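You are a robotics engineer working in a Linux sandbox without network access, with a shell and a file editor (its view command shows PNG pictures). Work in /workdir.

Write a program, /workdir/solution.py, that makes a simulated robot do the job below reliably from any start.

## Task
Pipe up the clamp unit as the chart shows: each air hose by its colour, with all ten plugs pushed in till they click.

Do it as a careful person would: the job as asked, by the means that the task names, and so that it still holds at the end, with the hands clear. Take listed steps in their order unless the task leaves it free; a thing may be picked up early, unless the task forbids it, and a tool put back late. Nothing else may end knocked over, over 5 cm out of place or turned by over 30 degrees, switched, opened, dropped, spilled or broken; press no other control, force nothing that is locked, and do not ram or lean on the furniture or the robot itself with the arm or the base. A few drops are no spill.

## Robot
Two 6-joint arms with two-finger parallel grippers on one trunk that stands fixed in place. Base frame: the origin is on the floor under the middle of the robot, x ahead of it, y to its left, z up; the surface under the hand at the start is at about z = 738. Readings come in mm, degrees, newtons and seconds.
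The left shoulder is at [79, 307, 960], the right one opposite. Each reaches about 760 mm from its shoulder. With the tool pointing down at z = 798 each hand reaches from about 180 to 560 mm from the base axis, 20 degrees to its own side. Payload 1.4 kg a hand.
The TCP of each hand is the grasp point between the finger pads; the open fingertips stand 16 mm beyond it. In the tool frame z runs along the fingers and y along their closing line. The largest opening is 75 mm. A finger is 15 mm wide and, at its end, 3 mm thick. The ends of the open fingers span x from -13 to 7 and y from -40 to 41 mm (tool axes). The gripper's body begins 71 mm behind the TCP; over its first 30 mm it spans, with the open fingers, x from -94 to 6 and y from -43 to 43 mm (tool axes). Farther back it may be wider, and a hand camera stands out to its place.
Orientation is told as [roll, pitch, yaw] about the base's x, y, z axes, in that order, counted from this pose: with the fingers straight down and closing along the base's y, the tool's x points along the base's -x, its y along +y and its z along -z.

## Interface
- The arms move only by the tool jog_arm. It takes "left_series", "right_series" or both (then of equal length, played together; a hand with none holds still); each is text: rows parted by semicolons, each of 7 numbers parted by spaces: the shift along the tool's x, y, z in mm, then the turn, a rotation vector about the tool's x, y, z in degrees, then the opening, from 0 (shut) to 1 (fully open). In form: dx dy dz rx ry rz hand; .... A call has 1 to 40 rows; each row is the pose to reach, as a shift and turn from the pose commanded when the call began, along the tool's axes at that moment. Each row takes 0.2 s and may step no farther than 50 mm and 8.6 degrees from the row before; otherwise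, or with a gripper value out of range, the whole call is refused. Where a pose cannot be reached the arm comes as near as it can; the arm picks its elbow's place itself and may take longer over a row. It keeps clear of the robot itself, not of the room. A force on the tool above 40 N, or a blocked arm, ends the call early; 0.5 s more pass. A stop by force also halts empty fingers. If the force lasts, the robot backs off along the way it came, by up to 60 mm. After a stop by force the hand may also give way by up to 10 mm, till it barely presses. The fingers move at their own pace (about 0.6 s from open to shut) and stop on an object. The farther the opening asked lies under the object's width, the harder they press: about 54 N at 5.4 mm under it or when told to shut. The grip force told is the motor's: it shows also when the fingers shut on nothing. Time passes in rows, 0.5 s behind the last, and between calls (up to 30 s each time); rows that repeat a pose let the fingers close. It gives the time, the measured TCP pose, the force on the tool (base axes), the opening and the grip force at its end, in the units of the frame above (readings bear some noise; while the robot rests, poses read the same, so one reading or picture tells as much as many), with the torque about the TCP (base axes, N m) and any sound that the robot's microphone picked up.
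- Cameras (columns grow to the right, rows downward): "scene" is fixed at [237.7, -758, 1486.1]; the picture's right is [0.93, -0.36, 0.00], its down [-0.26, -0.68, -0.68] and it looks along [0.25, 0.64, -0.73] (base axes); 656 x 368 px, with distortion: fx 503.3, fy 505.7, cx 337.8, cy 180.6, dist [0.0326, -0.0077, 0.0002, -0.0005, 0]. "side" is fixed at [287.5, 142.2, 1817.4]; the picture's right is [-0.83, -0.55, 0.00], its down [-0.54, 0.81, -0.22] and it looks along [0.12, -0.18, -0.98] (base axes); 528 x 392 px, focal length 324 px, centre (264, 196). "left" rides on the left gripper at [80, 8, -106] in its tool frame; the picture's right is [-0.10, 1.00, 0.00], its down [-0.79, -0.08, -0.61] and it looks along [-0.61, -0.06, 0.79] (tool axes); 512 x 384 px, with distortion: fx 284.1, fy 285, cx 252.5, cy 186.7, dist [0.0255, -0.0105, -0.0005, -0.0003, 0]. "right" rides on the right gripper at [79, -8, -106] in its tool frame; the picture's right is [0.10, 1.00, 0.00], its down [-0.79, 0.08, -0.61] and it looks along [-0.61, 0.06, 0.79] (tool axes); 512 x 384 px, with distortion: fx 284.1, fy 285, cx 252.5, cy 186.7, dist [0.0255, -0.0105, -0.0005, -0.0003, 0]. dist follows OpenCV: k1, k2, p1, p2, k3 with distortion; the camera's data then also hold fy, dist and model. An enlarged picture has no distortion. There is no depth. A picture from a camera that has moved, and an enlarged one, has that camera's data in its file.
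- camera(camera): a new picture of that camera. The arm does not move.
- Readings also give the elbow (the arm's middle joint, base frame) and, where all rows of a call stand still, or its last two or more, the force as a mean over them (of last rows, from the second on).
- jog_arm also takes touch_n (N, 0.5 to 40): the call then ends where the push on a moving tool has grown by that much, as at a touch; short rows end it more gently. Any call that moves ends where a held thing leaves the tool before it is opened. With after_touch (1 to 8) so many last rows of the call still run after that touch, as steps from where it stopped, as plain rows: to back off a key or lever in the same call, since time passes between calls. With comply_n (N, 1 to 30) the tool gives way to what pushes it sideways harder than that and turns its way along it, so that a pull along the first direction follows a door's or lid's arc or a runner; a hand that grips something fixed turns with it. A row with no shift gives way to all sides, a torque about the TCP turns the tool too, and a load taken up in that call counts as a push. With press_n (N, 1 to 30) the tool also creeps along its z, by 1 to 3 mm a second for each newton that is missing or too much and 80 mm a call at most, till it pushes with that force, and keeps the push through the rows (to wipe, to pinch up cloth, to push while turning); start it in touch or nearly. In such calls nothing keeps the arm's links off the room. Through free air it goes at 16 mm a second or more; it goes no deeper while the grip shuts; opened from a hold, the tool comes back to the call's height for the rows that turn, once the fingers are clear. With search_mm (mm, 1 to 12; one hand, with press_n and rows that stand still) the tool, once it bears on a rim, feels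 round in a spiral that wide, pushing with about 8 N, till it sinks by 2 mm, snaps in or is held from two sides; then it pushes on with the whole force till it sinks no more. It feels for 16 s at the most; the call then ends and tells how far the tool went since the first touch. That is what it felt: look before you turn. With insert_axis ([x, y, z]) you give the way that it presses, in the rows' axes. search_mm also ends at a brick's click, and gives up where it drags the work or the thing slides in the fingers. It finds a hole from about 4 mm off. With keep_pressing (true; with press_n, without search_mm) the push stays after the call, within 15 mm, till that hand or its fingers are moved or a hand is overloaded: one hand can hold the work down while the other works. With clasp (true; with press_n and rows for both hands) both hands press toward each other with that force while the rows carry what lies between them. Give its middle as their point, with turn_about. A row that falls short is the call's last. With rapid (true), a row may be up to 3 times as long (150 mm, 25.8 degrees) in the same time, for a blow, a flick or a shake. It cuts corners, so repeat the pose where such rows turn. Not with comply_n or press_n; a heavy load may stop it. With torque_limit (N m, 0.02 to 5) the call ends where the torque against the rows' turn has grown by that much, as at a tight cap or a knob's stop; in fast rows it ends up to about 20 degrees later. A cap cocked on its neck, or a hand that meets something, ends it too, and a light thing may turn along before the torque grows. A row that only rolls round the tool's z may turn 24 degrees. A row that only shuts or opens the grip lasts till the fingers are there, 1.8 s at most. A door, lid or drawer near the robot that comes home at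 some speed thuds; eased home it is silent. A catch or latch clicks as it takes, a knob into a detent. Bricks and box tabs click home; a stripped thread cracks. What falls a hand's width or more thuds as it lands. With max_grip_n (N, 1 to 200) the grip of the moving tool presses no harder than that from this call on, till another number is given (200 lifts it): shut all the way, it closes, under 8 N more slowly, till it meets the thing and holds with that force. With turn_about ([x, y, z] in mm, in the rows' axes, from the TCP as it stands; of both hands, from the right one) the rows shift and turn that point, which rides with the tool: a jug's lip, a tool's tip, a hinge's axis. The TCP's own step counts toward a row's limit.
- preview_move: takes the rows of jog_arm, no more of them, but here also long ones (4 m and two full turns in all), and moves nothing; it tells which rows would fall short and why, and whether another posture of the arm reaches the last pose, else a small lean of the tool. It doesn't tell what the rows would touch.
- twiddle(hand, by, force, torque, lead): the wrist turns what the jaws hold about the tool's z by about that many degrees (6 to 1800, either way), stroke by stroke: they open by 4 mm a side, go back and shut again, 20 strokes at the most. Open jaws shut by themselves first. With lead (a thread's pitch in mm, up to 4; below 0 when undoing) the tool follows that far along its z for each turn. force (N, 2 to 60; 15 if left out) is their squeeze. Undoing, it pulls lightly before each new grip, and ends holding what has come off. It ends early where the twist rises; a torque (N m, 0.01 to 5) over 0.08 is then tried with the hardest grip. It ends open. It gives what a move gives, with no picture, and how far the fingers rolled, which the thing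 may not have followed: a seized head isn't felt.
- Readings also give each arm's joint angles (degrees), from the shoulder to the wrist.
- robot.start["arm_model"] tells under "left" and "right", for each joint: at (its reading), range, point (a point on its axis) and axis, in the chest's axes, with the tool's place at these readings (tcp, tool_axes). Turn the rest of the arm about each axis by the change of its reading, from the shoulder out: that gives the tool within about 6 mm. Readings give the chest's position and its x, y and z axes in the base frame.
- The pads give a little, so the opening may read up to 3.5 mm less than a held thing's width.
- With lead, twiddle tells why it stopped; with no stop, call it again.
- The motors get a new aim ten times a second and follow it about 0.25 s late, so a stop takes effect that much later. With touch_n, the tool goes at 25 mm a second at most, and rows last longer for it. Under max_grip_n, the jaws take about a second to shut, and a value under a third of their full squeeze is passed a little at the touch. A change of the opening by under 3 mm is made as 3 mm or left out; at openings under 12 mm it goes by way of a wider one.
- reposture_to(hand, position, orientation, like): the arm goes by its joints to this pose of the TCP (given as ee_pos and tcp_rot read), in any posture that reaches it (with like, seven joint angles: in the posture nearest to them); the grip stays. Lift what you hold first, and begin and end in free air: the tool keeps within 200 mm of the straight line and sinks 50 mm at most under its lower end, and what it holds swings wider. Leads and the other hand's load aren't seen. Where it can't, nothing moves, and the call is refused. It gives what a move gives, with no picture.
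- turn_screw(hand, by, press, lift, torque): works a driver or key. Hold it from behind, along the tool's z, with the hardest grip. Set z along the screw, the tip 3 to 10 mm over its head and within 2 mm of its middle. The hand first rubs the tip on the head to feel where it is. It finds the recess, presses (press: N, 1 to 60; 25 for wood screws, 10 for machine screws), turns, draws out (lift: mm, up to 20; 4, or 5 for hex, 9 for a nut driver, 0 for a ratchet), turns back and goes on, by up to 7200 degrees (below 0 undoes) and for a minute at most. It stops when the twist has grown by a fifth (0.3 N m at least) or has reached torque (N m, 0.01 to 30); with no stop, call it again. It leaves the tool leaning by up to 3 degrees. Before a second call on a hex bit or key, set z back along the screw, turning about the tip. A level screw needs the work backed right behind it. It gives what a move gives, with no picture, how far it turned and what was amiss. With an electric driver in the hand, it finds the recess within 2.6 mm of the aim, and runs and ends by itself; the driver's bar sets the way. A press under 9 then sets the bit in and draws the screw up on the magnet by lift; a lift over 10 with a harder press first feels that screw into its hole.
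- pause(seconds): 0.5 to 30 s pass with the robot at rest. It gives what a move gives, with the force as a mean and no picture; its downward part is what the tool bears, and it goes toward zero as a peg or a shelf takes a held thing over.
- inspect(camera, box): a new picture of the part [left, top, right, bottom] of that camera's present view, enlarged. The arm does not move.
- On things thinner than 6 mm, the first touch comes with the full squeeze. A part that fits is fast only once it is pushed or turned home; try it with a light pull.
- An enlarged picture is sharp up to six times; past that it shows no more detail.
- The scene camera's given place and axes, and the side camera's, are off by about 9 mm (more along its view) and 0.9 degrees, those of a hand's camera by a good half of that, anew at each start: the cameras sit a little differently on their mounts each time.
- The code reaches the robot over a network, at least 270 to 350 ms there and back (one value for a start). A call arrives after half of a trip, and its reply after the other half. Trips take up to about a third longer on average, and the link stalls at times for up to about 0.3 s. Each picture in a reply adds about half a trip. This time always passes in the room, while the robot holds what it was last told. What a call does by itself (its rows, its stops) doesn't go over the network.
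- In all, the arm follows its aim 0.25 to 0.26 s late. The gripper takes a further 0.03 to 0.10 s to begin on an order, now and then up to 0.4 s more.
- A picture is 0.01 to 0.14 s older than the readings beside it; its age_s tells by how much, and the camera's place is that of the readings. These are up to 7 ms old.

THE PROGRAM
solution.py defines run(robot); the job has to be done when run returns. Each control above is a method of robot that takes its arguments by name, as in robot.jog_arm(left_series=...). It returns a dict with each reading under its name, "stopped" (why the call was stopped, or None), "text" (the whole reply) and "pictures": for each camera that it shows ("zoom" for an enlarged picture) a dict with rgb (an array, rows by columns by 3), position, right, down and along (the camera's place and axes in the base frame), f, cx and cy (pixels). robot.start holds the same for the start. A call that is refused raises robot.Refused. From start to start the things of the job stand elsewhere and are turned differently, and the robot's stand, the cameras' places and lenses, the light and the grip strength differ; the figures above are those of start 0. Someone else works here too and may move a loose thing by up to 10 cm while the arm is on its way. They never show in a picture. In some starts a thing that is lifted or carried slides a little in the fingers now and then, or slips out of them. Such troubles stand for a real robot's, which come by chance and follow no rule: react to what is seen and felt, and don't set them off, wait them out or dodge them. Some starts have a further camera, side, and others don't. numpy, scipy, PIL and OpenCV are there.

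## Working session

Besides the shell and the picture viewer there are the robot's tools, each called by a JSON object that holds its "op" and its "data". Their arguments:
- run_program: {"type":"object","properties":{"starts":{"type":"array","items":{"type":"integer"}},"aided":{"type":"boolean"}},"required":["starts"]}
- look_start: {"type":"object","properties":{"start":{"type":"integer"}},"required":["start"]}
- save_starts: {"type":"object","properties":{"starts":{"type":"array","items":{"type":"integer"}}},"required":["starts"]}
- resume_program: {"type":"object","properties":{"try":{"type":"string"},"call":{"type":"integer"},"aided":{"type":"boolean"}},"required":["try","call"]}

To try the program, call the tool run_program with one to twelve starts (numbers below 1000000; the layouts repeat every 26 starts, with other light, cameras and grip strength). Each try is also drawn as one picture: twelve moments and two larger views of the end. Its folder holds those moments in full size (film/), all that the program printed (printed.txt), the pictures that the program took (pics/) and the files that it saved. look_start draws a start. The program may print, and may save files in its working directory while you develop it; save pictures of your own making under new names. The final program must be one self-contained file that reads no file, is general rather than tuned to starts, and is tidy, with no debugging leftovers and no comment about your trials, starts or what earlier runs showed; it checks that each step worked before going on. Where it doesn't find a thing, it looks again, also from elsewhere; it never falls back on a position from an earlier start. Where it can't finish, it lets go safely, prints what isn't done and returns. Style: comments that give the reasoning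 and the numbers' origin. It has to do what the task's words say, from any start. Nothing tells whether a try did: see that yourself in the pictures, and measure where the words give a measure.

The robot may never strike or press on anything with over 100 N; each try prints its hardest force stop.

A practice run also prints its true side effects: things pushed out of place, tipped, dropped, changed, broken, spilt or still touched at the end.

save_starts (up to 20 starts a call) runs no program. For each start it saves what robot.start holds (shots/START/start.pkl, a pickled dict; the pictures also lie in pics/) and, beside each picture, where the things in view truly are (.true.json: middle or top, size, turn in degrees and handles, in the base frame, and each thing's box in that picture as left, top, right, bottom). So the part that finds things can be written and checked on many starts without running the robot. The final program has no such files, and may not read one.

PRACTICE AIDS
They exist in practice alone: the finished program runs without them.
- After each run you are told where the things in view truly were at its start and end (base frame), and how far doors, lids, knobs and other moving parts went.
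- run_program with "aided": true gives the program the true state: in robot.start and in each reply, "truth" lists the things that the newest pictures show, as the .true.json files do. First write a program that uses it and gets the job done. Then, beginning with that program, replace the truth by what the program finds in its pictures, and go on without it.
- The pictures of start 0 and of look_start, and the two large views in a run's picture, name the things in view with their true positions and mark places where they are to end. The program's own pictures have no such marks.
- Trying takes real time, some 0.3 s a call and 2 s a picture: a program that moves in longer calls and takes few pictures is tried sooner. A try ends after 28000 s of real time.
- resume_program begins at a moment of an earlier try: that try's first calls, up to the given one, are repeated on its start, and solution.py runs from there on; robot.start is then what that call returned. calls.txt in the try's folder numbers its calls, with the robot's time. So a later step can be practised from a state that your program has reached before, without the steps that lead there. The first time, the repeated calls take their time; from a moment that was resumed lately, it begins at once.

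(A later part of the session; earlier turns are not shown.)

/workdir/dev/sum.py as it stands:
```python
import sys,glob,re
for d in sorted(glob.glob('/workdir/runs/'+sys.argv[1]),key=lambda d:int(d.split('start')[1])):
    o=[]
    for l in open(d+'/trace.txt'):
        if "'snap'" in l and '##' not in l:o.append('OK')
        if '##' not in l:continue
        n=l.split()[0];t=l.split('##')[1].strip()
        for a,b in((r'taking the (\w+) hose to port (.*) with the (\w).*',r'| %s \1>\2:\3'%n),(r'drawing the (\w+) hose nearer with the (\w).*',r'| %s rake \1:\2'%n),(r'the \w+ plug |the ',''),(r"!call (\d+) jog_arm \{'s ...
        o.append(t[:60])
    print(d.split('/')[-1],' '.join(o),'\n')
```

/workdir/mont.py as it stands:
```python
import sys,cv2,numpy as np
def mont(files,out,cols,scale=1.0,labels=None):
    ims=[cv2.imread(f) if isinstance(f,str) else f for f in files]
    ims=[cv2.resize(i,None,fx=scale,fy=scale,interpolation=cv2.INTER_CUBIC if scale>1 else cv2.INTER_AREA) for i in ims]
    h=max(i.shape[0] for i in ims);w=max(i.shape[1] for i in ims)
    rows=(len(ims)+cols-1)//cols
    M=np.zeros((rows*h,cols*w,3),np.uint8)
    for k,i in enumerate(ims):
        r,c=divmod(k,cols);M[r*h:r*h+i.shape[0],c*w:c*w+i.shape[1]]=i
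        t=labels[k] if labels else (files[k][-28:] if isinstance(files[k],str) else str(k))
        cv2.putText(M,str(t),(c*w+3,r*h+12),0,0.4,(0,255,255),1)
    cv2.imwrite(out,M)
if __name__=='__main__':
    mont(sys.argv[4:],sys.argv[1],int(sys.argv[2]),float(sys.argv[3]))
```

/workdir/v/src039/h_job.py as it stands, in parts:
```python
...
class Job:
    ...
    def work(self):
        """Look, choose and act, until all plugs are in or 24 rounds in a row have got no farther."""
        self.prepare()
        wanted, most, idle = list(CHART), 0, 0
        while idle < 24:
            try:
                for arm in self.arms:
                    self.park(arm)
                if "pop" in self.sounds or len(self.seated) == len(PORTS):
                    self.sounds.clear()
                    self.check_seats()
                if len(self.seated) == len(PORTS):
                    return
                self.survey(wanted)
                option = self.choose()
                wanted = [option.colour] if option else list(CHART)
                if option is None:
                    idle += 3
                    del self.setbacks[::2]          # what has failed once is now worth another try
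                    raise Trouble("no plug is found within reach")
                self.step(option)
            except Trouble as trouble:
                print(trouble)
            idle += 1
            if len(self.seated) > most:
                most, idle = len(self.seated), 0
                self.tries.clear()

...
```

{"op": "run_program", "data": {"starts": [8,320,554,407,574,505,323,406,502,596,585,599]}}

```text
start 8: the program ran to its end; ended at 2002 s after 1029 calls; force stops 2, the hardest at 42 N; side effects: ah green hose a is still touched; picture: runs/044_start8/film.png
truly, at the start (base frame, mm): black air hose middle [358.0, -309.0, 746.0]; black hose plug middle [392.0, -147.0, 749.0], turned -21.0 degrees; black hose plug middle [325.0, -472.0, 749.0], turned -25.0 degrees; blue air hose middle [432.0, -82.0, 746.0]; blue hose plug middle [453.0, 83.0, 749.0], turned -16.0 degrees; blue hose plug middle [411.0, -246.0, 749.0], turned -17.0 degrees; red air hose middle [429.0, -279.0, 746.0]; red hose plug middle [452.0, -115.0, 749.0], turned -18.0 degrees; red hose plug middle [405.0, -443.0, 749.0], turned -19.0 degrees; yellow air hose middle [500.0, -139.0, 746.0]; yellow hose plug middle [528.0, 25.0, 749.0], turned -16.0 degrees; yellow hose plug middle [471.0, -302.0, 749.0], turned -19.0 degrees; green air hose middle [466.0, -209.0, 746.0]; green hose plug middle [491.0, -45.0, 749.0], turned -18.0 degrees; green hose plug middle [441.0, -373.0, 749.0], turned -22.0 degrees; bronze element middle [408.0, 311.0, 762.0], turned -101.0 degrees
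truly, at the end (base frame, mm): black air hose middle [416.0, -310.0, 746.0]; black hose plug middle [406.0, -145.0, 749.0], turned 0.0 degrees; black hose plug middle [446.0, -473.0, 749.0], turned 32.0 degrees; blue air hose middle [449.0, -84.0, 746.0]; blue hose plug middle [452.0, 82.0, 749.0], turned -3.0 degrees; blue hose plug middle [448.0, -250.0, 749.0], turned -2.0 degrees; red air hose middle [457.0, -278.0, 746.0]; red hose plug middle [463.0, -112.0, 749.0], turned -2.0 degrees; red hose plug middle [455.0, -444.0, 749.0], turned 2.0 degrees; yellow air hose middle [499.0, -139.0, 746.0]; yellow hose plug middle [528.0, 25.0, 749.0], turned -10.0 degrees; yellow hose plug middle [470.0, -302.0, 749.0], turned -9.0 degrees; green air hose middle [287.0, -507.0, 864.0]; green hose plug middle [267.0, -436.0, 842.0], turned -124.0 degrees; green hose plug middle [281.0, -511.0, 819.0], turned 84.0 degrees; bronze element middle [408.0, 311.0, 762.0], turned -101.0 degrees
^^^^^^^^^^^^^^^^^^^^^^^^^^^^^^^^^^^^^
KeyboardInterrupt: time is up
seated 0 sim 2002 cpu 404 real 3604 pics 608

start 320: the program ran to its end; ended at 2577 s after 1253 calls; force stops 0; side effects: none; picture: runs/044_start320/film.png
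truly, at the start (base frame, mm): black air hose middle [358.0, -309.0, 741.0]; black hose plug middle [392.0, -147.0, 745.0], turned -21.0 degrees; black hose plug middle [325.0, -472.0, 745.0], turned -25.0 degrees; blue air hose middle [432.0, -82.0, 741.0]; blue hose plug middle [453.0, 83.0, 745.0], turned -16.0 degrees; blue hose plug middle [411.0, -246.0, 745.0], turned -17.0 degrees; red air hose middle [429.0, -279.0, 741.0]; red hose plug middle [452.0, -115.0, 745.0], turned -18.0 degrees; red hose plug middle [405.0, -443.0, 745.0], turned -19.0 degrees; yellow air hose middle [500.0, -139.0, 741.0]; yellow hose plug middle [528.0, 25.0, 745.0], turned -16.0 degrees; yellow hose plug middle [471.0, -302.0, 745.0], turned -19.0 degrees; green air hose middle [466.0, -209.0, 741.0]; green hose plug middle [491.0, -45.0, 745.0], turned -18.0 degrees; green hose plug middle [441.0, -373.0, 745.0], turned -22.0 degrees; bronze element middle [408.0, 311.0, 758.0], turned -101.0 degrees
truly, at the end (base frame, mm): black air hose middle [261.0, -181.0, 870.0]; black hose plug middle [221.0, -177.0, 782.0], turned -113.0 degrees; black hose plug middle [313.0, -160.0, 782.0], turned -53.0 degrees; blue air hose middle [296.0, -31.0, 865.0]; blue hose plug middle [239.0, -86.0, 783.0], turned -100.0 degrees; blue hose plug middle [340.0, 39.0, 782.0], turned 97.0 degrees; red air hose middle [272.0, -109.0, 869.0]; red hose plug middle [229.0, -131.0, 782.0], turned -125.0 degrees; red hose plug middle [321.0, -59.0, 782.0], turned 64.0 degrees; yellow air hose middle [236.0, -284.0, 869.0]; yellow hose plug middle [268.0, -324.0, 782.0], turned -152.0 degrees; yellow hose plug middle [212.0, -222.0, 782.0], turned 54.0 degrees; green air hose middle [443.0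, 43.0, 742.0]; green hose plug middle [559.0, 156.0, 745.0], turned -147.0 degrees; green hose plug middle [366.0, -102.0, 745.0], turned -22.0 degrees; bronze element middle [408.0, 311.0, 758.0], turned -101.0 degrees
^^^^^^^^^^^^^^^^^^^^^^^^^^^^^^^^^^^^^
KeyboardInterrupt: time is up
seated 8 sim 2577 cpu 495 real 3602 pics 701

start 554: the program ran to its end; ended at 1911 s after 1012 calls; force stops 1, the hardest at 40 N; side effects: none; picture: runs/044_start554/film.png
truly, at the start (base frame, mm): black air hose middle [358.0, -309.0, 740.0]; black hose plug middle [392.0, -147.0, 743.0], turned -21.0 degrees; black hose plug middle [325.0, -472.0, 743.0], turned -25.0 degrees; blue air hose middle [432.0, -82.0, 740.0]; blue hose plug middle [453.0, 83.0, 743.0], turned -16.0 degrees; blue hose plug middle [411.0, -246.0, 743.0], turned -17.0 degrees; red air hose middle [428.0, -279.0, 740.0]; red hose plug middle [452.0, -115.0, 743.0], turned -18.0 degrees; red hose plug middle [405.0, -443.0, 743.0], turned -19.0 degrees; yellow air hose middle [500.0, -139.0, 740.0]; yellow hose plug middle [528.0, 24.0, 743.0], turned -16.0 degrees; yellow hose plug middle [471.0, -303.0, 743.0], turned -19.0 degrees; green air hose middle [466.0, -209.0, 740.0]; green hose plug middle [491.0, -45.0, 743.0], turned -18.0 degrees; green hose plug middle [440.0, -373.0, 743.0], turned -22.0 degrees; bronze element middle [408.0, 311.0, 757.0], turned -101.0 degrees
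truly, at the end (base frame, mm): black air hose middle [361.0, -297.0, 740.0]; black hose plug middle [386.0, -133.0, 743.0], turned -12.0 degrees; black hose plug middle [349.0, -462.0, 743.0], turned -3.0 degrees; blue air hose middle [433.0, -80.0, 740.0]; blue hose plug middle [453.0, 85.0, 743.0], turned -7.0 degrees; blue hose plug middle [421.0, -245.0, 743.0], turned -2.0 degrees; red air hose middle [448.0, -285.0, 740.0]; red hose plug middle [453.0, -120.0, 743.0], turned 4.0 degrees; red hose plug middle [410.0, -446.0, 743.0], turned -19.0 degrees; yellow air hose middle [498.0, -139.0, 740.0]; yellow hose plug middle [528.0, 25.0, 743.0], turned -11.0 degrees; yellow hose plug middle [471.0, -302.0, 743.0], turned -9.0 degrees; green air hose middle [229.0, -335.0, 814.0]; green hose plug middle [285.0, -261.0, 749.0], turned -98.0 degrees; green hose plug middle [249.0, -422.0, 781.0], turned -121.0 degrees; bronze element middle [408.0, 311.0, 757.0], turned -101.0 degrees
seated 1 sim 1911 cpu 393 real 3170 pics 612

start 407: the program ran to its end; ended at 1434 s after 721 calls; force stops 0; side effects: none; picture: runs/044_start407/film.png
truly, at the start (base frame, mm): black air hose middle [660.0, 36.0, 754.0]; black hose plug middle [564.0, 171.0, 757.0], turned 27.0 degrees; black hose plug middle [757.0, -99.0, 757.0], turned 22.0 degrees; blue air hose middle [627.0, 125.0, 754.0]; blue hose plug middle [531.0, 260.0, 757.0], turned 84.0 degrees; blue hose plug middle [723.0, -11.0, 757.0], turned 51.0 degrees; red air hose middle [675.0, 95.0, 756.0]; red hose plug middle [554.0, 209.0, 758.0], turned -41.0 degrees; red hose plug middle [785.0, -28.0, 757.0], turned 51.0 degrees; yellow air hose middle [609.0, 219.0, 754.0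]; yellow hose plug middle [493.0, 338.0, 757.0], turned 41.0 degrees; yellow hose plug middle [725.0, 100.0, 757.0], turned 39.0 degrees; green air hose middle [752.0, 151.0, 754.0]; green hose plug middle [659.0, 288.0, 757.0], turned 25.0 degrees; green hose plug middle [845.0, 13.0, 757.0], turned 21.0 degrees; bronze element middle [261.0, 464.0, 771.0], turned -54.0 degrees
truly, at the end (base frame, mm): black air hose middle [520.0, 38.0, 886.0]; black hose plug middle [493.0, -4.0, 795.0], turned 27.0 degrees; black hose plug middle [542.0, 75.0, 795.0], turned 28.0 degrees; blue air hose middle [433.0, 152.0, 879.0]; blue hose plug middle [439.0, 70.0, 795.0], turned 17.0 degrees; blue hose plug middle [415.0, 230.0, 795.0], turned 60.0 degrees; red air hose middle [476.0, 91.0, 884.0]; red hose plug middle [466.0, 33.0, 795.0], turned 29.0 degrees; red hose plug middle [474.0, 149.0, 795.0], turned 95.0 degrees; yellow air hose middle [580.0, -54.0, 884.0]; yellow hose plug middle [520.0, -42.0, 795.0], turned 30.0 degrees; yellow hose plug middle [633.0, -69.0, 795.0], turned 51.0 degrees; green air hose middle [618.0, -119.0, 877.0]; green hose plug middle [547.0, -79.0, 795.0], turned -101.0 degrees; green hose plug middle [692.0, -150.0, 795.0], turned -88.0 degrees; bronze element middle [261.0, 464.0, 771.0], turned -54.0 degrees
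seated 10 sim 1420 cpu 230 real 2243 pics 372

start 574: the program ran to its end; ended at 2086 s after 1126 calls; force stops 0; side effects: ah green hose a is still touched; ah green hose is still touched; picture: runs/044_start574/film.png
truly, at the start (base frame, mm): black air hose middle [647.0, 60.0, 749.0]; black hose plug middle [538.0, 186.0, 752.0], turned 31.0 degrees; black hose plug middle [755.0, -65.0, 752.0], turned 28.0 degrees; blue air hose middle [588.0, 235.0, 749.0]; blue hose plug middle [496.0, 373.0, 752.0], turned 32.0 degrees; blue hose plug middle [672.0, 92.0, 752.0], turned 29.0 degrees; red air hose middle [645.0, 156.0, 752.0]; red hose plug middle [507.0, 248.0, 752.0], turned -28.0 degrees; red hose plug middle [765.0, 42.0, 752.0], turned 37.0 degrees; yellow air hose middle [666.0, 205.0, 749.0]; yellow hose plug middle [553.0, 327.0, 752.0], turned 37.0 degrees; yellow hose plug middle [778.0, 83.0, 752.0], turned 34.0 degrees; green air hose middle [775.0, 164.0, 749.0]; green hose plug middle [650.0, 273.0, 752.0], turned 39.0 degrees; green hose plug middle [899.0, 54.0, 752.0], turned 35.0 degrees; bronze element middle [218.0, 462.0, 765.0], turned -49.0 degrees
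truly, at the end (base frame, mm): black air hose middle [647.0, 60.0, 749.0]; black hose plug middle [538.0, 186.0, 752.0], turned 31.0 degrees; black hose plug middle [755.0, -65.0, 752.0], turned 28.0 degrees; blue air hose middle [587.0, 234.0, 749.0]; blue hose plug middle [497.0, 373.0, 752.0], turned 36.0 degrees; blue hose plug middle [663.0, 86.0, 752.0], turned 23.0 degrees; red air hose middle [654.0, 172.0, 751.0]; red hose plug middle [512.0, 255.0, 752.0], turned -23.0 degrees; red hose plug middle [775.0, 60.0, 752.0], turned 42.0 degrees; yellow air hose middle [666.0, 205.0, 749.0]; yellow hose plug middle [553.0, 327.0, 752.0], turned 42.0 degrees; yellow hose plug middle [779.0, 83.0, 752.0], turned 42.0 degrees; green air hose middle [532.0, -123.0, 806.0]; green hose plug middle [552.0, -53.0, 819.0], turned -135.0 degrees; green hose plug middle [583.0, -108.0, 761.0], turned -15.0 degrees; bronze element middle [218.0, 462.0, 765.0], turned -49.0 degrees
^^^^^^^^^^^^^^^^^^^^^^^^^^^^^^^^^^^^^
KeyboardInterrupt: time is up
seated 0 sim 2086 cpu 471 real 3605 pics 680

start 505: the program ran to its end; ended at 1712 s after 863 calls; force stops 0; side effects: none; picture: runs/044_start505/film.png
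truly, at the start (base frame, mm): black air hose middle [632.0, -88.0, 748.0]; black hose plug middle [524.0, 38.0, 751.0], turned 31.0 degrees; black hose plug middle [741.0, -214.0, 751.0], turned 27.0 degrees; blue air hose middle [562.0, 50.0, 748.0]; blue hose plug middle [466.0, 185.0, 751.0], turned 50.0 degrees; blue hose plug middle [658.0, -86.0, 751.0], turned 49.0 degrees; red air hose middle [734.0, -124.0, 748.0]; red hose plug middle [626.0, 2.0, 751.0], turned 45.0 degrees; red hose plug middle [842.0, -251.0, 751.0], turned 32.0 degrees; yellow air hose middle [573.0, 107.0, 755.0]; yellow hose plug middle [483.0, 246.0, 751.0], turned -68.0 degrees; yellow hose plug middle [642.0, -43.0, 757.0], turned -69.0 degrees; green air hose middle [668.0, 23.0, 748.0]; green hose plug middle [538.0, 127.0, 751.0], turned 75.0 degrees; green hose plug middle [797.0, -81.0, 751.0], turned 54.0 degrees; scrap tray middle [176.0, 464.0, 758.0], turned -51.0 degrees
truly, at the end (base frame, mm): black air hose middle [505.0, -113.0, 879.0]; black hose plug middle [476.0, -148.0, 788.0], turned -108.0 degrees; black hose plug middle [522.0, -66.0, 788.0], turned 107.0 degrees; blue air hose middle [407.0, 4.0, 873.0]; blue hose plug middle [419.0, -76.0, 788.0], turned 26.0 degrees; blue hose plug middle [387.0, 82.0, 788.0], turned 50.0 degrees; red air hose middle [453.0, -54.0, 877.0]; red hose plug middle [447.0, -112.0, 788.0], turned 24.0 degrees; red hose plug middle [450.0, 4.0, 788.0], turned 30.0 degrees; yellow air hose middle [566.0, -187.0, 877.0]; yellow hose plug middle [619.0, -206.0, 788.0], turned 55.0 degrees; yellow hose plug middle [506.0, -184.0, 788.0], turned 84.0 degrees; green air hose middle [614.0, -247.0, 871.0]; green hose plug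 middle [682.0, -284.0, 788.0], turned 28.0 degrees; green hose plug middle [534.0, -220.0, 788.0], turned -149.0 degrees; bronze element middle [223.0, 309.0, 764.0], turned -51.0 degrees
seated 10 sim 1697 cpu 304 real 2620 pics 458

start 323: the program ran to its end; ended at 1585 s after 797 calls; force stops 0; side effects: none; picture: runs/044_start323/film.png
truly, at the start (base frame, mm): black air hose middle [517.0, -222.0, 740.0]; black hose plug middle [529.0, -56.0, 743.0], turned -14.0 degrees; black hose plug middle [504.0, -387.0, 743.0], turned -18.0 degrees; blue air hose middle [564.0, -75.0, 740.0]; blue hose plug middle [593.0, 89.0, 743.0], turned 5.0 degrees; blue hose plug middle [536.0, -239.0, 743.0], turned 4.0 degrees; red air hose middle [563.0, -320.0, 740.0]; red hose plug middle [576.0, -154.0, 743.0], turned 0.0 degrees; red hose plug middle [549.0, -485.0, 743.0], turned -13.0 degrees; yellow air hose middle [613.0, -42.0, 747.0]; yellow hose plug middle [647.0, 119.0, 743.0], turned -113.0 degrees; yellow hose plug middle [555.0, -197.0, 748.0], turned -114.0 degrees; green air hose middle [621.0, -169.0, 740.0]; green hose plug middle [602.0, -4.0, 743.0], turned 30.0 degrees; green hose plug middle [638.0, -334.0, 743.0], turned 9.0 degrees; bronze element middle [508.0, 348.0, 756.0], turned -96.0 degrees
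truly, at the end (base frame, mm): black air hose middle [408.0, -147.0, 871.0]; black hose plug middle [454.0, -129.0, 780.0], turned -121.0 degrees; black hose plug middle [364.0, -154.0, 780.0], turned 140.0 degrees; blue air hose middle [422.0, 2.0, 864.0]; blue hose plug middle [464.0, 72.0, 780.0], turned -144.0 degrees; blue hose plug middle [374.0, -63.0, 780.0], turned -177.0 degrees; red air hose middle [414.0, -73.0, 869.0]; red hose plug middle [453.0, -28.0, 780.0], turned -133.0 degrees; red hose plug middle [368.0, -109.0, 781.0], turned 151.0 degrees; yellow air hose middle [398.0, -258.0, 867.0]; yellow hose plug middle [424.0, -296.0, 780.0], turned 146.0 degrees; yellow hose plug middle [359.0, -200.0, 780.0], turned 132.0 degrees; green air hose middle [390.0, -317.0, 864.0]; green hose plug middle [354.0, -245.0, 780.0], turned 22.0 degrees; green hose plug middle [413.0, -395.0, 780.0], turned -122.0 degrees
seated 10 sim 1571 cpu 308 real 2607 pics 434

start 406: the program ran to its end; ended at 1217 s after 609 calls; force stops 0; side effects: none; picture: runs/044_start406/film.png
truly, at the start (base frame, mm): black air hose middle [463.0, 455.0, 751.0]; black hose plug middle [321.0, 541.0, 755.0], turned 69.0 degrees; black hose plug middle [605.0, 369.0, 755.0], turned 72.0 degrees; blue air hose middle [397.0, 523.0, 751.0]; blue hose plug middle [257.0, 613.0, 755.0], turned 58.0 degrees; blue hose plug middle [542.0, 444.0, 755.0], turned 71.0 degrees; red air hose middle [483.0, 510.0, 751.0]; red hose plug middle [349.0, 608.0, 755.0], turned 43.0 degrees; red hose plug middle [616.0, 411.0, 755.0], turned 43.0 degrees; yellow air hose middle [366.0, 656.0, 753.0]; yellow hose plug middle [207.0, 703.0, 755.0], turned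 -108.0 degrees; yellow hose plug middle [528.0, 622.0, 756.0], turned 79.0 degrees; green air hose middle [552.0, 568.0, 754.0]; green hose plug middle [421.0, 670.0, 755.0], turned 47.0 degrees; green hose plug middle [685.0, 469.0, 755.0], turned -124.0 degrees; bronze element middle [-58.0, 686.0, 768.0], turned -32.0 degrees
truly, at the end (base frame, mm): black air hose middle [341.0, 392.0, 882.0]; black hose plug middle [332.0, 339.0, 792.0], turned 73.0 degrees; black hose plug middle [349.0, 431.0, 792.0], turned 54.0 degrees; blue air hose middle [216.0, 459.0, 876.0]; blue hose plug middle [254.0, 387.0, 792.0], turned 91.0 degrees; blue hose plug middle [173.0, 527.0, 792.0], turned 112.0 degrees; red air hose middle [279.0, 421.0, 881.0]; red hose plug middle [293.0, 363.0, 792.0], turned 77.0 degrees; red hose plug middle [257.0, 474.0, 792.0], turned 120.0 degrees; yellow air hose middle [435.0, 325.0, 881.0]; yellow hose plug middle [371.0, 315.0, 792.0], turned 1.0 degrees; yellow hose plug middle [487.0, 331.0, 792.0], turned 77.0 degrees; green air hose middle [491.0, 287.0, 877.0]; green hose plug middle [572.0, 279.0, 792.0], turned -111.0 degrees; green hose plug middle [411.0, 290.0, 792.0], turned -129.0 degrees
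seated 10 sim 1203 cpu 188 real 1988 pics 300

start 502: the program ran to its end; ended at 1477 s after 766 calls; force stops 0; side effects: none; picture: runs/044_start502/film.png
truly, at the start (base frame, mm): black air hose middle [593.0, -152.0, 749.0]; black hose plug middle [627.0, 11.0, 752.0], turned -21.0 degrees; black hose plug middle [560.0, -315.0, 752.0], turned -25.0 degrees; blue air hose middle [667.0, 75.0, 749.0]; blue hose plug middle [688.0, 240.0, 752.0], turned -16.0 degrees; blue hose plug middle [646.0, -89.0, 752.0], turned -17.0 degrees; red air hose middle [664.0, -122.0, 749.0]; red hose plug middle [687.0, 43.0, 752.0], turned -18.0 degrees; red hose plug middle [640.0, -286.0, 752.0], turned -19.0 degrees; yellow air hose middle [735.0, 18.0, 749.0]; yellow hose plug middle [763.0, 182.0, 752.0], turned -16.0 degrees; yellow hose plug middle [706.0, -145.0, 752.0], turned -19.0 degrees; green air hose middle [701.0, -52.0, 749.0]; green hose plug middle [726.0, 113.0, 752.0], turned -18.0 degrees; green hose plug middle [676.0, -216.0, 752.0], turned -22.0 degrees; bronze element middle [643.0, 468.0, 766.0], turned -101.0 degrees
truly, at the end (base frame, mm): black air hose middle [506.0, -10.0, 881.0]; black hose plug middle [548.0, -2.0, 790.0], turned 155.0 degrees; black hose plug middle [456.0, -19.0, 790.0], turned 159.0 degrees; blue air hose middle [533.0, 129.0, 873.0]; blue hose plug middle [474.0, 71.0, 790.0], turned -21.0 degrees; blue hose plug middle [575.0, 196.0, 790.0], turned 92.0 degrees; red air hose middle [516.0, 57.0, 879.0]; red hose plug middle [556.0, 98.0, 790.0], turned -81.0 degrees; red hose plug middle [465.0, 25.0, 790.0], turned 164.0 degrees; yellow air hose middle [744.0, 16.0, 749.0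]; yellow hose plug middle [793.0, 174.0, 752.0], turned -19.0 degrees; yellow hose plug middle [708.0, -146.0, 752.0], turned -10.0 degrees; green air hose middle [464.0, -187.0, 874.0]; green hose plug middle [484.0, -265.0, 790.0], turned 132.0 degrees; green hose plug middle [438.0, -110.0, 790.0], turned 137.0 degrees
seated 8 sim 1444 cpu 348 real 2452 pics 440

start 596: the program ran to its end; ended at 1793 s after 922 calls; force stops 0; side effects: none; picture: runs/044_start596/film.png
truly, at the start (base frame, mm): black air hose middle [671.0, 59.0, 776.0]; black hose plug middle [789.0, 32.0, 851.0], turned 1.0 degrees; black hose plug middle [531.0, -7.0, 752.0], turned -98.0 degrees; blue air hose middle [559.0, 165.0, 749.0]; blue hose plug middle [490.0, 317.0, 748.0], turned -64.0 degrees; blue hose plug middle [632.0, 16.0, 750.0], turned -66.0 degrees; red air hose middle [587.0, -86.0, 745.0]; red hose plug middle [623.0, 76.0, 748.0], turned 77.0 degrees; red hose plug middle [551.0, -248.0, 748.0], turned -2.0 degrees; yellow air hose middle [662.0, 52.0, 745.0]; yellow hose plug middle [666.0, 218.0, 748.0], turned -7.0 degrees; yellow hose plug middle [657.0, -114.0, 748.0], turned -9.0 degrees; green air hose middle [689.0, -97.0, 745.0]; green hose plug middle [697.0, 69.0, 748.0], turned -12.0 degrees; green hose plug middle [681.0, -263.0, 748.0], turned -16.0 degrees
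truly, at the end (base frame, mm): black air hose middle [449.0, -3.0, 876.0]; black hose plug middle [403.0, -12.0, 785.0], turned -64.0 degrees; black hose plug middle [491.0, 20.0, 785.0], turned 46.0 degrees; blue air hose middle [445.0, 150.0, 870.0]; blue hose plug middle [406.0, 80.0, 785.0], turned 39.0 degrees; blue hose plug middle [484.0, 220.0, 785.0], turned 24.0 degrees; red air hose middle [449.0, 84.0, 873.0]; red hose plug middle [482.0, 121.0, 785.0], turned 180.0 degrees; red hose plug middle [405.0, 34.0, 785.0], turned 176.0 degrees; yellow air hose middle [442.0, -103.0, 875.0]; yellow hose plug middle [475.0, -149.0, 785.0], turned 128.0 degrees; yellow hose plug middle [402.0, -58.0, 785.0], turned 143.0 degrees; green air hose middle [444.0, -176.0, 869.0]; green hose plug middle [472.0, -249.0, 785.0], turned 87.0 degrees; green hose plug middle [401.0, -105.0, 786.0], turned 170.0 degrees
seated 10 sim 1780 cpu 389 real 2768 pics 530

start 585: the program ran to its end; ended at 1435 s after 740 calls; force stops 0; side effects: none; picture: runs/044_start585/film.png
truly, at the start (base frame, mm): black air hose middle [175.0, -612.0, 754.0]; black hose plug middle [316.0, -525.0, 757.0], turned -68.0 degrees; black hose plug middle [33.0, -699.0, 757.0], turned -72.0 degrees; blue air hose middle [295.0, -565.0, 754.0]; blue hose plug middle [428.0, -466.0, 757.0], turned -62.0 degrees; blue hose plug middle [162.0, -665.0, 757.0], turned -63.0 degrees; red air hose middle [224.0, -691.0, 754.0]; red hose plug middle [357.0, -592.0, 757.0], turned -63.0 degrees; red hose plug middle [91.0, -790.0, 757.0], turned -64.0 degrees; yellow air hose middle [335.0, -663.0, 754.0]; yellow hose plug middle [476.0, -575.0, 757.0], turned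 -53.0 degrees; yellow hose plug middle [195.0, -751.0, 757.0], turned -45.0 degrees; green air hose middle [277.0, -721.0, 754.0]; green hose plug middle [423.0, -643.0, 757.0], turned -61.0 degrees; green hose plug middle [136.0, -809.0, 757.0], turned -55.0 degrees; hose chart middle [406.0, -795.0, 882.0], turned -149.0 degrees
truly, at the end (base frame, mm): black air hose middle [172.0, -608.0, 754.0]; black hose plug middle [305.0, -509.0, 757.0], turned -53.0 degrees; black hose plug middle [34.0, -699.0, 757.0], turned -58.0 degrees; blue air hose middle [283.0, -547.0, 754.0]; blue hose plug middle [412.0, -443.0, 757.0], turned -53.0 degrees; blue hose plug middle [163.0, -661.0, 757.0], turned -43.0 degrees; red air hose middle [340.0, -514.0, 754.0]; red hose plug middle [214.0, -622.0, 758.0], turned 44.0 degrees; red hose plug middle [468.0, -408.0, 758.0], turned 41.0 degrees; yellow air hose middle [453.0, -451.0, 754.0]; yellow hose plug middle [559.0, -324.0, 757.0], turned -39.0 degrees; yellow hose plug middle [337.0, -570.0, 757.0], turned -41.0 degrees; green air hose middle [25.0, -587.0, 876.0]; green hose plug middle [-22.0, -650.0, 794.0], turned -38.0 degrees; green hose plug middle [61.0, -511.0, 794.0], turned -19.0 degrees
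seated 2 sim 1435 cpu 350 real 2143 pics 514

start 599: the program ran to its end; ended at 2124 s after 1101 calls; force stops 0; side effects: none; picture: runs/044_start599/film.png
truly, at the start (base frame, mm): black air hose middle [541.0, -354.0, 748.0]; black hose plug middle [647.0, -226.0, 751.0], turned -50.0 degrees; black hose plug middle [434.0, -481.0, 751.0], turned -53.0 degrees; blue air hose middle [634.0, -268.0, 748.0]; blue hose plug middle [738.0, -139.0, 751.0], turned -48.0 degrees; blue hose plug middle [530.0, -398.0, 751.0], turned -49.0 degrees; red air hose middle [585.0, -407.0, 748.0]; red hose plug middle [679.0, -271.0, 751.0], turned -45.0 degrees; red hose plug middle [490.0, -543.0, 751.0], turned -46.0 degrees; yellow air hose middle [656.0, -342.0, 748.0]; yellow hose plug middle [749.0, -204.0, 751.0], turned -40.0 degrees; yellow hose plug middle [563.0, -480.0, 751.0], turned -43.0 degrees; green air hose middle [651.0, -416.0, 748.0]; green hose plug middle [758.0, -289.0, 751.0], turned -52.0 degrees; green hose plug middle [544.0, -543.0, 751.0], turned -58.0 degrees
truly, at the end (base frame, mm): black air hose middle [496.0, -220.0, 878.0]; black hose plug middle [536.0, -230.0, 788.0], turned 170.0 degrees; black hose plug middle [446.0, -201.0, 789.0], turned 130.0 degrees; blue air hose middle [581.0, -101.0, 871.0]; blue hose plug middle [505.0, -130.0, 789.0], turned -22.0 degrees; blue hose plug middle [655.0, -69.0, 788.0], turned 162.0 degrees; red air hose middle [534.0, -159.0, 878.0]; red hose plug middle [590.0, -146.0, 788.0], turned 139.0 degrees; red hose plug middle [476.0, -165.0, 789.0], turned 136.0 degrees; yellow air hose middle [423.0, -294.0, 878.0]; yellow hose plug middle [417.0, -353.0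, 788.0], turned 75.0 degrees; yellow hose plug middle [417.0, -236.0, 789.0], turned 157.0 degrees; green air hose middle [362.0, -344.0, 870.0]; green hose plug middle [353.0, -429.0, 788.0], turned 139.0 degrees; green hose plug middle [388.0, -271.0, 789.0], turned -62.0 degrees
seated 10 sim 2109 cpu 355 real 3481 pics 562
```

```bash
cd /workdir/dev; python3 sum.py '044_*' | sed 's/shifting \([a-z]*\) hose with \(.\)[a-z]* arm/| shift \1:\2/g; s/no plug is found within reach/NOPLUG/g' | cut -c1-2200
```

```text
044_start8 | shift green:r | shift green:r | 132 green>FB:r OK beginning green hose afresh | 225 green>FB:r pop@236 OK | 283 green>4:l cannot be set in as it is held | shift green:r fingers do not hold green plug: they are 0.0 mm apart | 350 green>4:l cannot be set in as it is held beginning green hose afresh | 403 green>FB:r fingers do not hold green plug: they are 19.7 mm apart | 433 green>FB:r pop@446 !call 472 jog_arm {'right hand out of reach, approached as f OK beginning green hose afresh | 519 green>FB:r pop@530 !call 545 jog_arm {'right hand out of reach, approached as f OK | shift green:l is not seen where it was beginning green hose afresh | 616 green>FB:r pop@627 STOP661(force on tool passed i) did not click in port FB did not click in port FB OK beginning green hose afresh | 803 green>FB:r STOP817(force on tool passed i) pop@820 something keeps from port FB something keeps from port FB something keeps from port FB does not go into port FB | shift green:r | 1007 green>FB:r TIME UP 

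044_start320 | shift yellow:l | shift yellow:r | 164 yellow>3:l OK | shift yellow:r | 250 yellow>FA:l fingers do not get round yellow plug | 281 yellow>FA:l OK | shift black:r | shift blue:l | 437 black>P:l is not seen where it was | 488 black>P:l OK | shift black:r is not seen where it was | 567 black>OUT:r OK | shift red:r | 653 red>2:l OK | 719 red>CB:l cannot be set in as it is held | 744 red>CB:r OK | 789 blue>1:l OK | 851 blue>CA:l OK | 895 rake green:r | 904 rake green:r | 913 rake green:r | shift green:l | 954 rake green:r | 968 rake green:l | shift green:r | shift green:r | shift green:r | 1075 rake green:r | 1084 rake green:r | shift green:l | shift green:l | 1147 rake green:l | shift green:l | 1207 rake green:r | shift green:r | 1241 rake green:l | 1250 rake green:l TIME UP 

044_start323 | 100 yellow>3:r OK | 159 yellow>FA:r OK | 225 green>FB:r OK | shift green:l | 347 green>4:r OK | 475 black>P:r OK | 537 black>OUT:l OK | 593 red>2:r OK | 645 red>CB:l OK | 690 blue>1:r OK | 750 blue>CA:l OK all ten plugs have clicked in 

044_start406 | 46 red>2:l OK | 100 red>CB:l OK | 156 blue>1:l OK | 218 blue>CA:l OK | 266 black>P:l OK | 319 black>OUT:l OK | shift green:l | 396 green>4:l OK | 452 green>FB:l OK | 514 yellow>3:l OK | 560 yellow>FA:l OK all ten plugs have clicked in 

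044_start407 | 62 rake green:l | shift green:l | 114 green>4:l OK | 186 green>FB:r OK | 241 yellow>3:l OK | 299 yellow>FA:l OK | shift black:l | 380 black>P:l OK | 428 black>OUT:l OK | shift blue:l | 506 blue>1:l OK | 554 blue>CA:l OK | shift red:l | 622 red>2:l OK | 668 red>CB:l OK all ten plugs have clicked in 

044_start502 | 66 red>2:r OK | 122 red>CB:l OK | 182 black>P:r OK | 252 black>OUT:r something keeps from port OUT OK | shift blue:l | 414 blue>1:l OK | 493 blue>CA:l something keeps from port CA OK | shift green:r | 654 green>4:r OK | 706 green>FB:r OK NOPLUG NOPLUG NOPLUG NOPLUG NOPLUG NOPLUG not done: yellow into FA, yellow into 3 

044_start505 | 93 blue>1:l OK | 152 blue>CA:l OK | shift yellow:l | 232 yellow>FA:r OK | 294 yellow>3:r OK | 347 rake green:l | shift red:r cannot be taken as it lies | 387 green>FB:r STOP406(held thing left tool; ) fingers do not hold green plug: they are 0.0 mm apart | shift green:l | 447 green>FB:r OK | shift green:r | 534 green>4:r OK | shift black:r | 609 black>P:l OK | 679 black>OUT:l OK | shift red:r | 755 red>2:l OK | 806 red>CB:l OK all ten plugs have clicked in 

044_start554 | shift green:r | shift green:r | 137 green>FB:r OK beginning green hose afresh | 204 green>FB:r pop@215 OK beginning green hose afresh | 280 green>FB:r pop@291 OK | shift green:l | 372 green>4:l cannot be set in as it is held | 403 green>4:l cannot be set in as it is held | 432 green>4:l cannot be set in as it is held | 457 green>4:l cannot be set in as it is held beginning green hose afresh | 499 green>FB:r pop@510 !call 525 jog_arm {'right hand out of reach, approached as f OK beginning green hose afresh | 596 green>FB:r pop@607 OK | shift green:r | shift green:r beginning green hose afresh | 727 green>FB:r pop@738 OK beginning green hose afresh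 | 800 green>FB:r STOP813(force on tool passed i) OK | shift green:r | shift green:r beginning green hose afresh | 943 green>FB:r pop@954 OK | shift green:l is not seen where it was not done: black into OUT, black into P, red into CB, red int 

044_start574 | shift green:l | 96 green>4:l OK beginning green hose afresh | 220 green>4:l pop@239 did not find port 4 OK beginning green hose afresh | 461 green>4:l pop@478 OK beginning green hose afresh | 580 green>4:r pop@595 OK beginning green hose afresh | 729 green>4:l pop@753 something keeps from port 4 OK beginning green hose afresh | 900 green>4:r pop@913 OK | shift green:r fingers do not hold green plug: they are 0.0 mm apart | shift green:r fingers do not hold green plug: they are 0.0 mm apart beginning green hose afresh | 1092 green>4:r pop@1113 TIME UP 

044_start585 | 69 green>FB:r OK | 129 green>4:r OK | 180 rake yellow:r | 195 rake yellow:r | 210 rake yellow:r | 225 rake yellow:r | shift red:r | 272 rake yellow:r | 287 rake yellow:r | shift yellow:r | 334 rake yellow:r | 349 rake yellow:r | shift yellow:r | 394 rake yellow:r | 422 rake yellow:r | 450 rake yellow:r | 478 rake yellow:r | 506 rake yellow:r | 535 rake yellow:r | 564 rake yellow:r | 592 rake yellow:r | 621 rake yellow:r | 649 rake yellow:r | 677 rake yellow:r | 707 rake yellow:r | 735 rake yellow:r not done: black into OUT, black into P, red into CB, red int 

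044_start596 | shift blue:l | 147 blue>1:l OK | 208 blue>CA:l OK | shift black:l is not seen where it was | 290 red>2:r OK | 355 red>CB:r something keeps from port CB OK | shift green:r fingers do not get round green plug | shift yellow:r | 532 yellow>3:r OK | 615 yellow>FA:r OK | 678 black>P:l OK | 726 black>OUT:r OK | 784 rake green:r | shift green:r | 821 green>4:r OK | 877 green>FB:r OK all ten plugs have clicked in 

044_start599 | 62 yellow>3:r fingers do not get round yellow plug | 102 blue>1:r fingers do not get round blue plug | 140 red>2:r OK | 210 red>CB:r something keeps from port CB OK | 311 black>P:r OK | 368 black>OUT:r OK | 421 blue>CA:r OK | 481 blue>1:r OK | 541 yellow>3:r OK | 635 yellow>FA:r OK | 730 green>4:r OK beginning green hose afresh | 842 green>4:r pop@853 OK beginning green hose afresh | 953 green>4:r pop@966 OK | 1014 green>FB:r OK all ten plugs have clicked in 
```

```bash
cd /workdir/dev; cat tr.sh films.py util.py; W=170 ./tr.sh 044 502 755 770 "creep\|press\|hold #\| port \[" | head -20
```

```text
#!/bin/bash
# tr.sh RUN start from to [exclude-regex]
awk -v a=$3 -v b=$4 '$1>=a && $1<=b' /workdir/runs/$1_start$2/trace.txt | grep -v "${5:-XXXX}" | sed 's/  */ /g; s/\. / /g; s/\.\]/]/g; s/\[ /[/g' | cut -c1-${W:-170}
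from util import *
# films.py NNN W start:calls[:tagprefix] ...  calls = a,b,c (first picture at/after each) or a-b (all between)
ims=[];W=int(sys.argv[2])
for a in sys.argv[3:]:
    s,cs,*t=a.split(':');run='%s_start%s'%(sys.argv[1],s);PH,K=load(run)
    I=[i for i,p in enumerate(PH) if p['tag'].startswith(t[0] if t else 'film') and 'file' in p]
    if '-' in cs:lo,hi=map(int,cs.split('-'));J=[i for i in I if lo<=PH[i]['call']<=hi]
    else:J=[next((i for i in I if PH[i]['call']>=int(c)),I[-1]) for c in cs.split(',')]
    ims+=[shown(run,PH,i,W/cv2.imread(PH[i]['file']).shape[1]) for i in J]
h=max(i.shape[0] for i in ims)
sheet([cv2.copyMakeBorder(i,0,h-i.shape[0],0,0,0) for i in ims],min(len(ims),1560//W))
from core import *
import pickle,sys,json,glob,time
sys.path.insert(0,'/workdir')
from mont import mont
np.set_printoptions(precision=1,suppress=True,linewidth=200)
def asview(c):
    K=np.array([[c['f'],0,c['cx']-.5],[0,c.get('fy',c['f']),c['cy']-.5],[0,0,1]]);K2=K.copy();K2[1,1]=c['f']
    rgb=cv2.undistort(c['rgb'],K,np.array(c['dist'],float),None,K2) if 'dist' in c else c['rgb']
    return View(rgb,c['f'],K[:2,2],np.array(c['position'],float),np.c_[c['right'],c['down'],c['along']])
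def bgr(v):return v.rgb[:,:,::-1].copy()
def line(im,v,a,b,col=(0,255,255),s=1):
    P=np.linspace(a,b,20);P=P[((P-v.p)@v.R[:,2])>30]
    if len(P)>1:cv2.polylines(im,[np.round(((v.project(P)+.5)*s-.5)*8).astype(np.int32)],False,col,1,cv2.LINE_AA,3)
def box(im,v,lo,hi,col=(0,255,255),s=1):
    C=np.array(list(itertools.product(*zip(lo,hi))),float)
    for a,b in itertools.combinations(C,2):
        if (a!=b).sum()==1:line(im,v,a,b,col,s)
def load(run):
    PH,K=pickle.load(open(glob.glob(f'/workdir/runs/{run}/log.pkl')[0],'rb'))
    F=sorted(glob.glob(f'/workdir/runs/{run}/pics/*_zoom.png'),key=lambda f:int(f.split('/')[-1].split('_')[0]))
    for p,f in zip(PH,F):p['file']=f
    return PH,K
def runs(pat):return [p.split('/')[-1] for p in sorted(glob.glob('/workdir/runs/'+pat))]
def reposed(ph,keep):return ph['view'].moved(*keep[ph['side']].camera(ph['q']))
def draw(im,v,p,R,edges=None,col=(255,0,255),s=1):
    P=np.transpose((edges or plug_edges)((v.p-p)@R),(1,0,2))[0]
    for u in v.project(p+P@R.T):cv2.circle(im,tuple(np.round(((u+.5)*s-.5)*8).astype(int).tolist()),8,col,-1,cv2.LINE_AA,3)
def crop(im,v,p,half=32,out=200):
    u=v.project(p);h=half*v.f/norm(p-v.p);k=out/2/h
    return cv2.warpAffine(im,np.array([[k,0,out/2-k*u[0]],[0,k,out/2-k*u[1]]]),(out,out),flags=cv2.INTER_LINEAR)
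def label(im,t):
    for i,l in enumerate(t.split('\n')):
        cv2.putText(im,l,(2,11+12*i),0,.38,(0,0,0),2,cv2.LINE_AA);cv2.putText(im,l,(2,11+12*i),0,.38,(255,255,255),1,cv2.LINE_AA)
    return im
def sheet(ims,cols,f='/workdir/v/a.png'):
    ims=list(ims);ims+=[ims[0]*0]*(-len(ims)%cols)
    cv2.imwrite(f,np.vstack([np.hstack(ims[i:i+cols]) for i in range(0,len(ims),cols)]))
def plot(series,xr,yr,size=(300,220),title=''):
    im=np.full((size[1],size[0],3),255,np.uint8)
    T=lambda x,y:np.round(np.c_[(np.asarray(x)-xr[0])/(xr[1]-xr[0])*size[0],(yr[1]-np.asarray(y))/(yr[1]-yr[0])*size[1]]).astype(np.int32)
    for r,ax in((xr,0),(yr,1)):
        st=10**np.floor(np.log10((r[1]-r[0])/2))
        for g in np.arange(np.ceil(r[0]/st),r[1]/st)*st:cv2.polylines(im,[T(*([[g,g],yr] if ax==0 else [xr,[g,g]]))],False,(120,)*3 if abs(g)<1e-9 else (220,)*3)
    for x,y,c,l in series:
        if l:cv2.polylines(im,[T(x,y)],False,c,1,cv2.LINE_AA)
        else:[cv2.circle(im,tuple(u.tolist()),2,c,-1) for u in T(x,y)]
    cv2.rectangle(im,(0,0),size,(0,0,0));cv2.putText(im,title,(3,12),0,.4,(0,0,0));return im
class Fake:
    leads=LEADS;lead=Arm.lead
    def __init__(s,side,model,q=PARKINGS[0]):s.side=side;s.sign=1 if side=='right' else -1;s.model=model;s.q=q;s.opening=s.width=32
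def thaw(K,i):
    job=Job.__new__(Job);d=K['jobs'][i];job.held=None;job.__dict__.update(d)
    job.arms=[Fake(s,K[s],q) for s,q,w in d['armstate']];job.workers=[a for a,x in zip(job.arms,d['armstate']) if x[2]];return job
def pic(run,ph):
    v=ph['view'];v.tints={};v.rgb=cv2.imread(ph['file'])[:,:,::-1].copy();return v
def shown(run,PH,i,s=1,fits=True):
    ph=PH[i];v=pic(run,ph);im=cv2.resize(bgr(v),None,fx=s,fy=s,interpolation=cv2.INTER_AREA if s<1 else cv2.INTER_CUBIC);t='%s #%d c%d %s'%(run[9:],i,ph['call'],ph['tag'][:22])
    for kind,vp,vR,p,R,sc,c in ph['fits']:
        if fits:draw(im,v.moved(vp,vR),p,R,port_edges if kind=='port' else None,s=s)
        t+='\n%s %.2f'%(c or kind,sc)
    return label(im,t)
import os
if os.path.exists('/workdir/v/a.png'):os.remove('/workdir/v/a.png')
import copy
_K=None
def fakejob(x,y,z,yaw):
    global _K
    if _K is None:_K=load('019_start0')[1]
    job=Job.__new__(Job);job.arms=[Fake(s,copy.copy(_K[s])) for s in('left','right')];job.workers=job.arms
    for a in job.arms:a.model.use(np.r_[np.array([x,y,z-(x-350)*.0175])-a.model.MIDDLE,0,0,yaw,np.zeros(12)])
    job.loose={c:[] for c in CHART};job.seated=set();job.curves={};job.setbacks=[];return job
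757 1444 survey black []
757 1444 survey red []
757 1444 survey blue []
757 1444 survey yellow ['p[290.6 252.3 8.7] tilt 90 az 82 s0.89', 'p[266.7 -64.8 9.5] tilt 90 az -88 s0.71']
757 1444 survey green []
758 1444 ## no plug is found within reach
761 1444 survey black []
761 1444 survey red []
761 1444 survey blue []
761 1444 survey yellow ['p[290.6 252.2 8.7] tilt 90 az 82 s0.90', 'p[266.7 -64.8 9.5] tilt 90 az -88 s0.71']
761 1444 survey green []
762 1444 ## no plug is found within reach
765 1444 survey black []
765 1444 survey red []
765 1444 survey blue []
765 1444 survey yellow ['p[290.5 252.3 8.7] tilt 90 az 82 s0.89', 'p[266.7 -64.8 9.5] tilt 90 az -88 s0.71']
765 1444 survey green []
766 1444 ## no plug is found within reach
766 1444 ## not done: yellow into FEED A, yellow into 3
```

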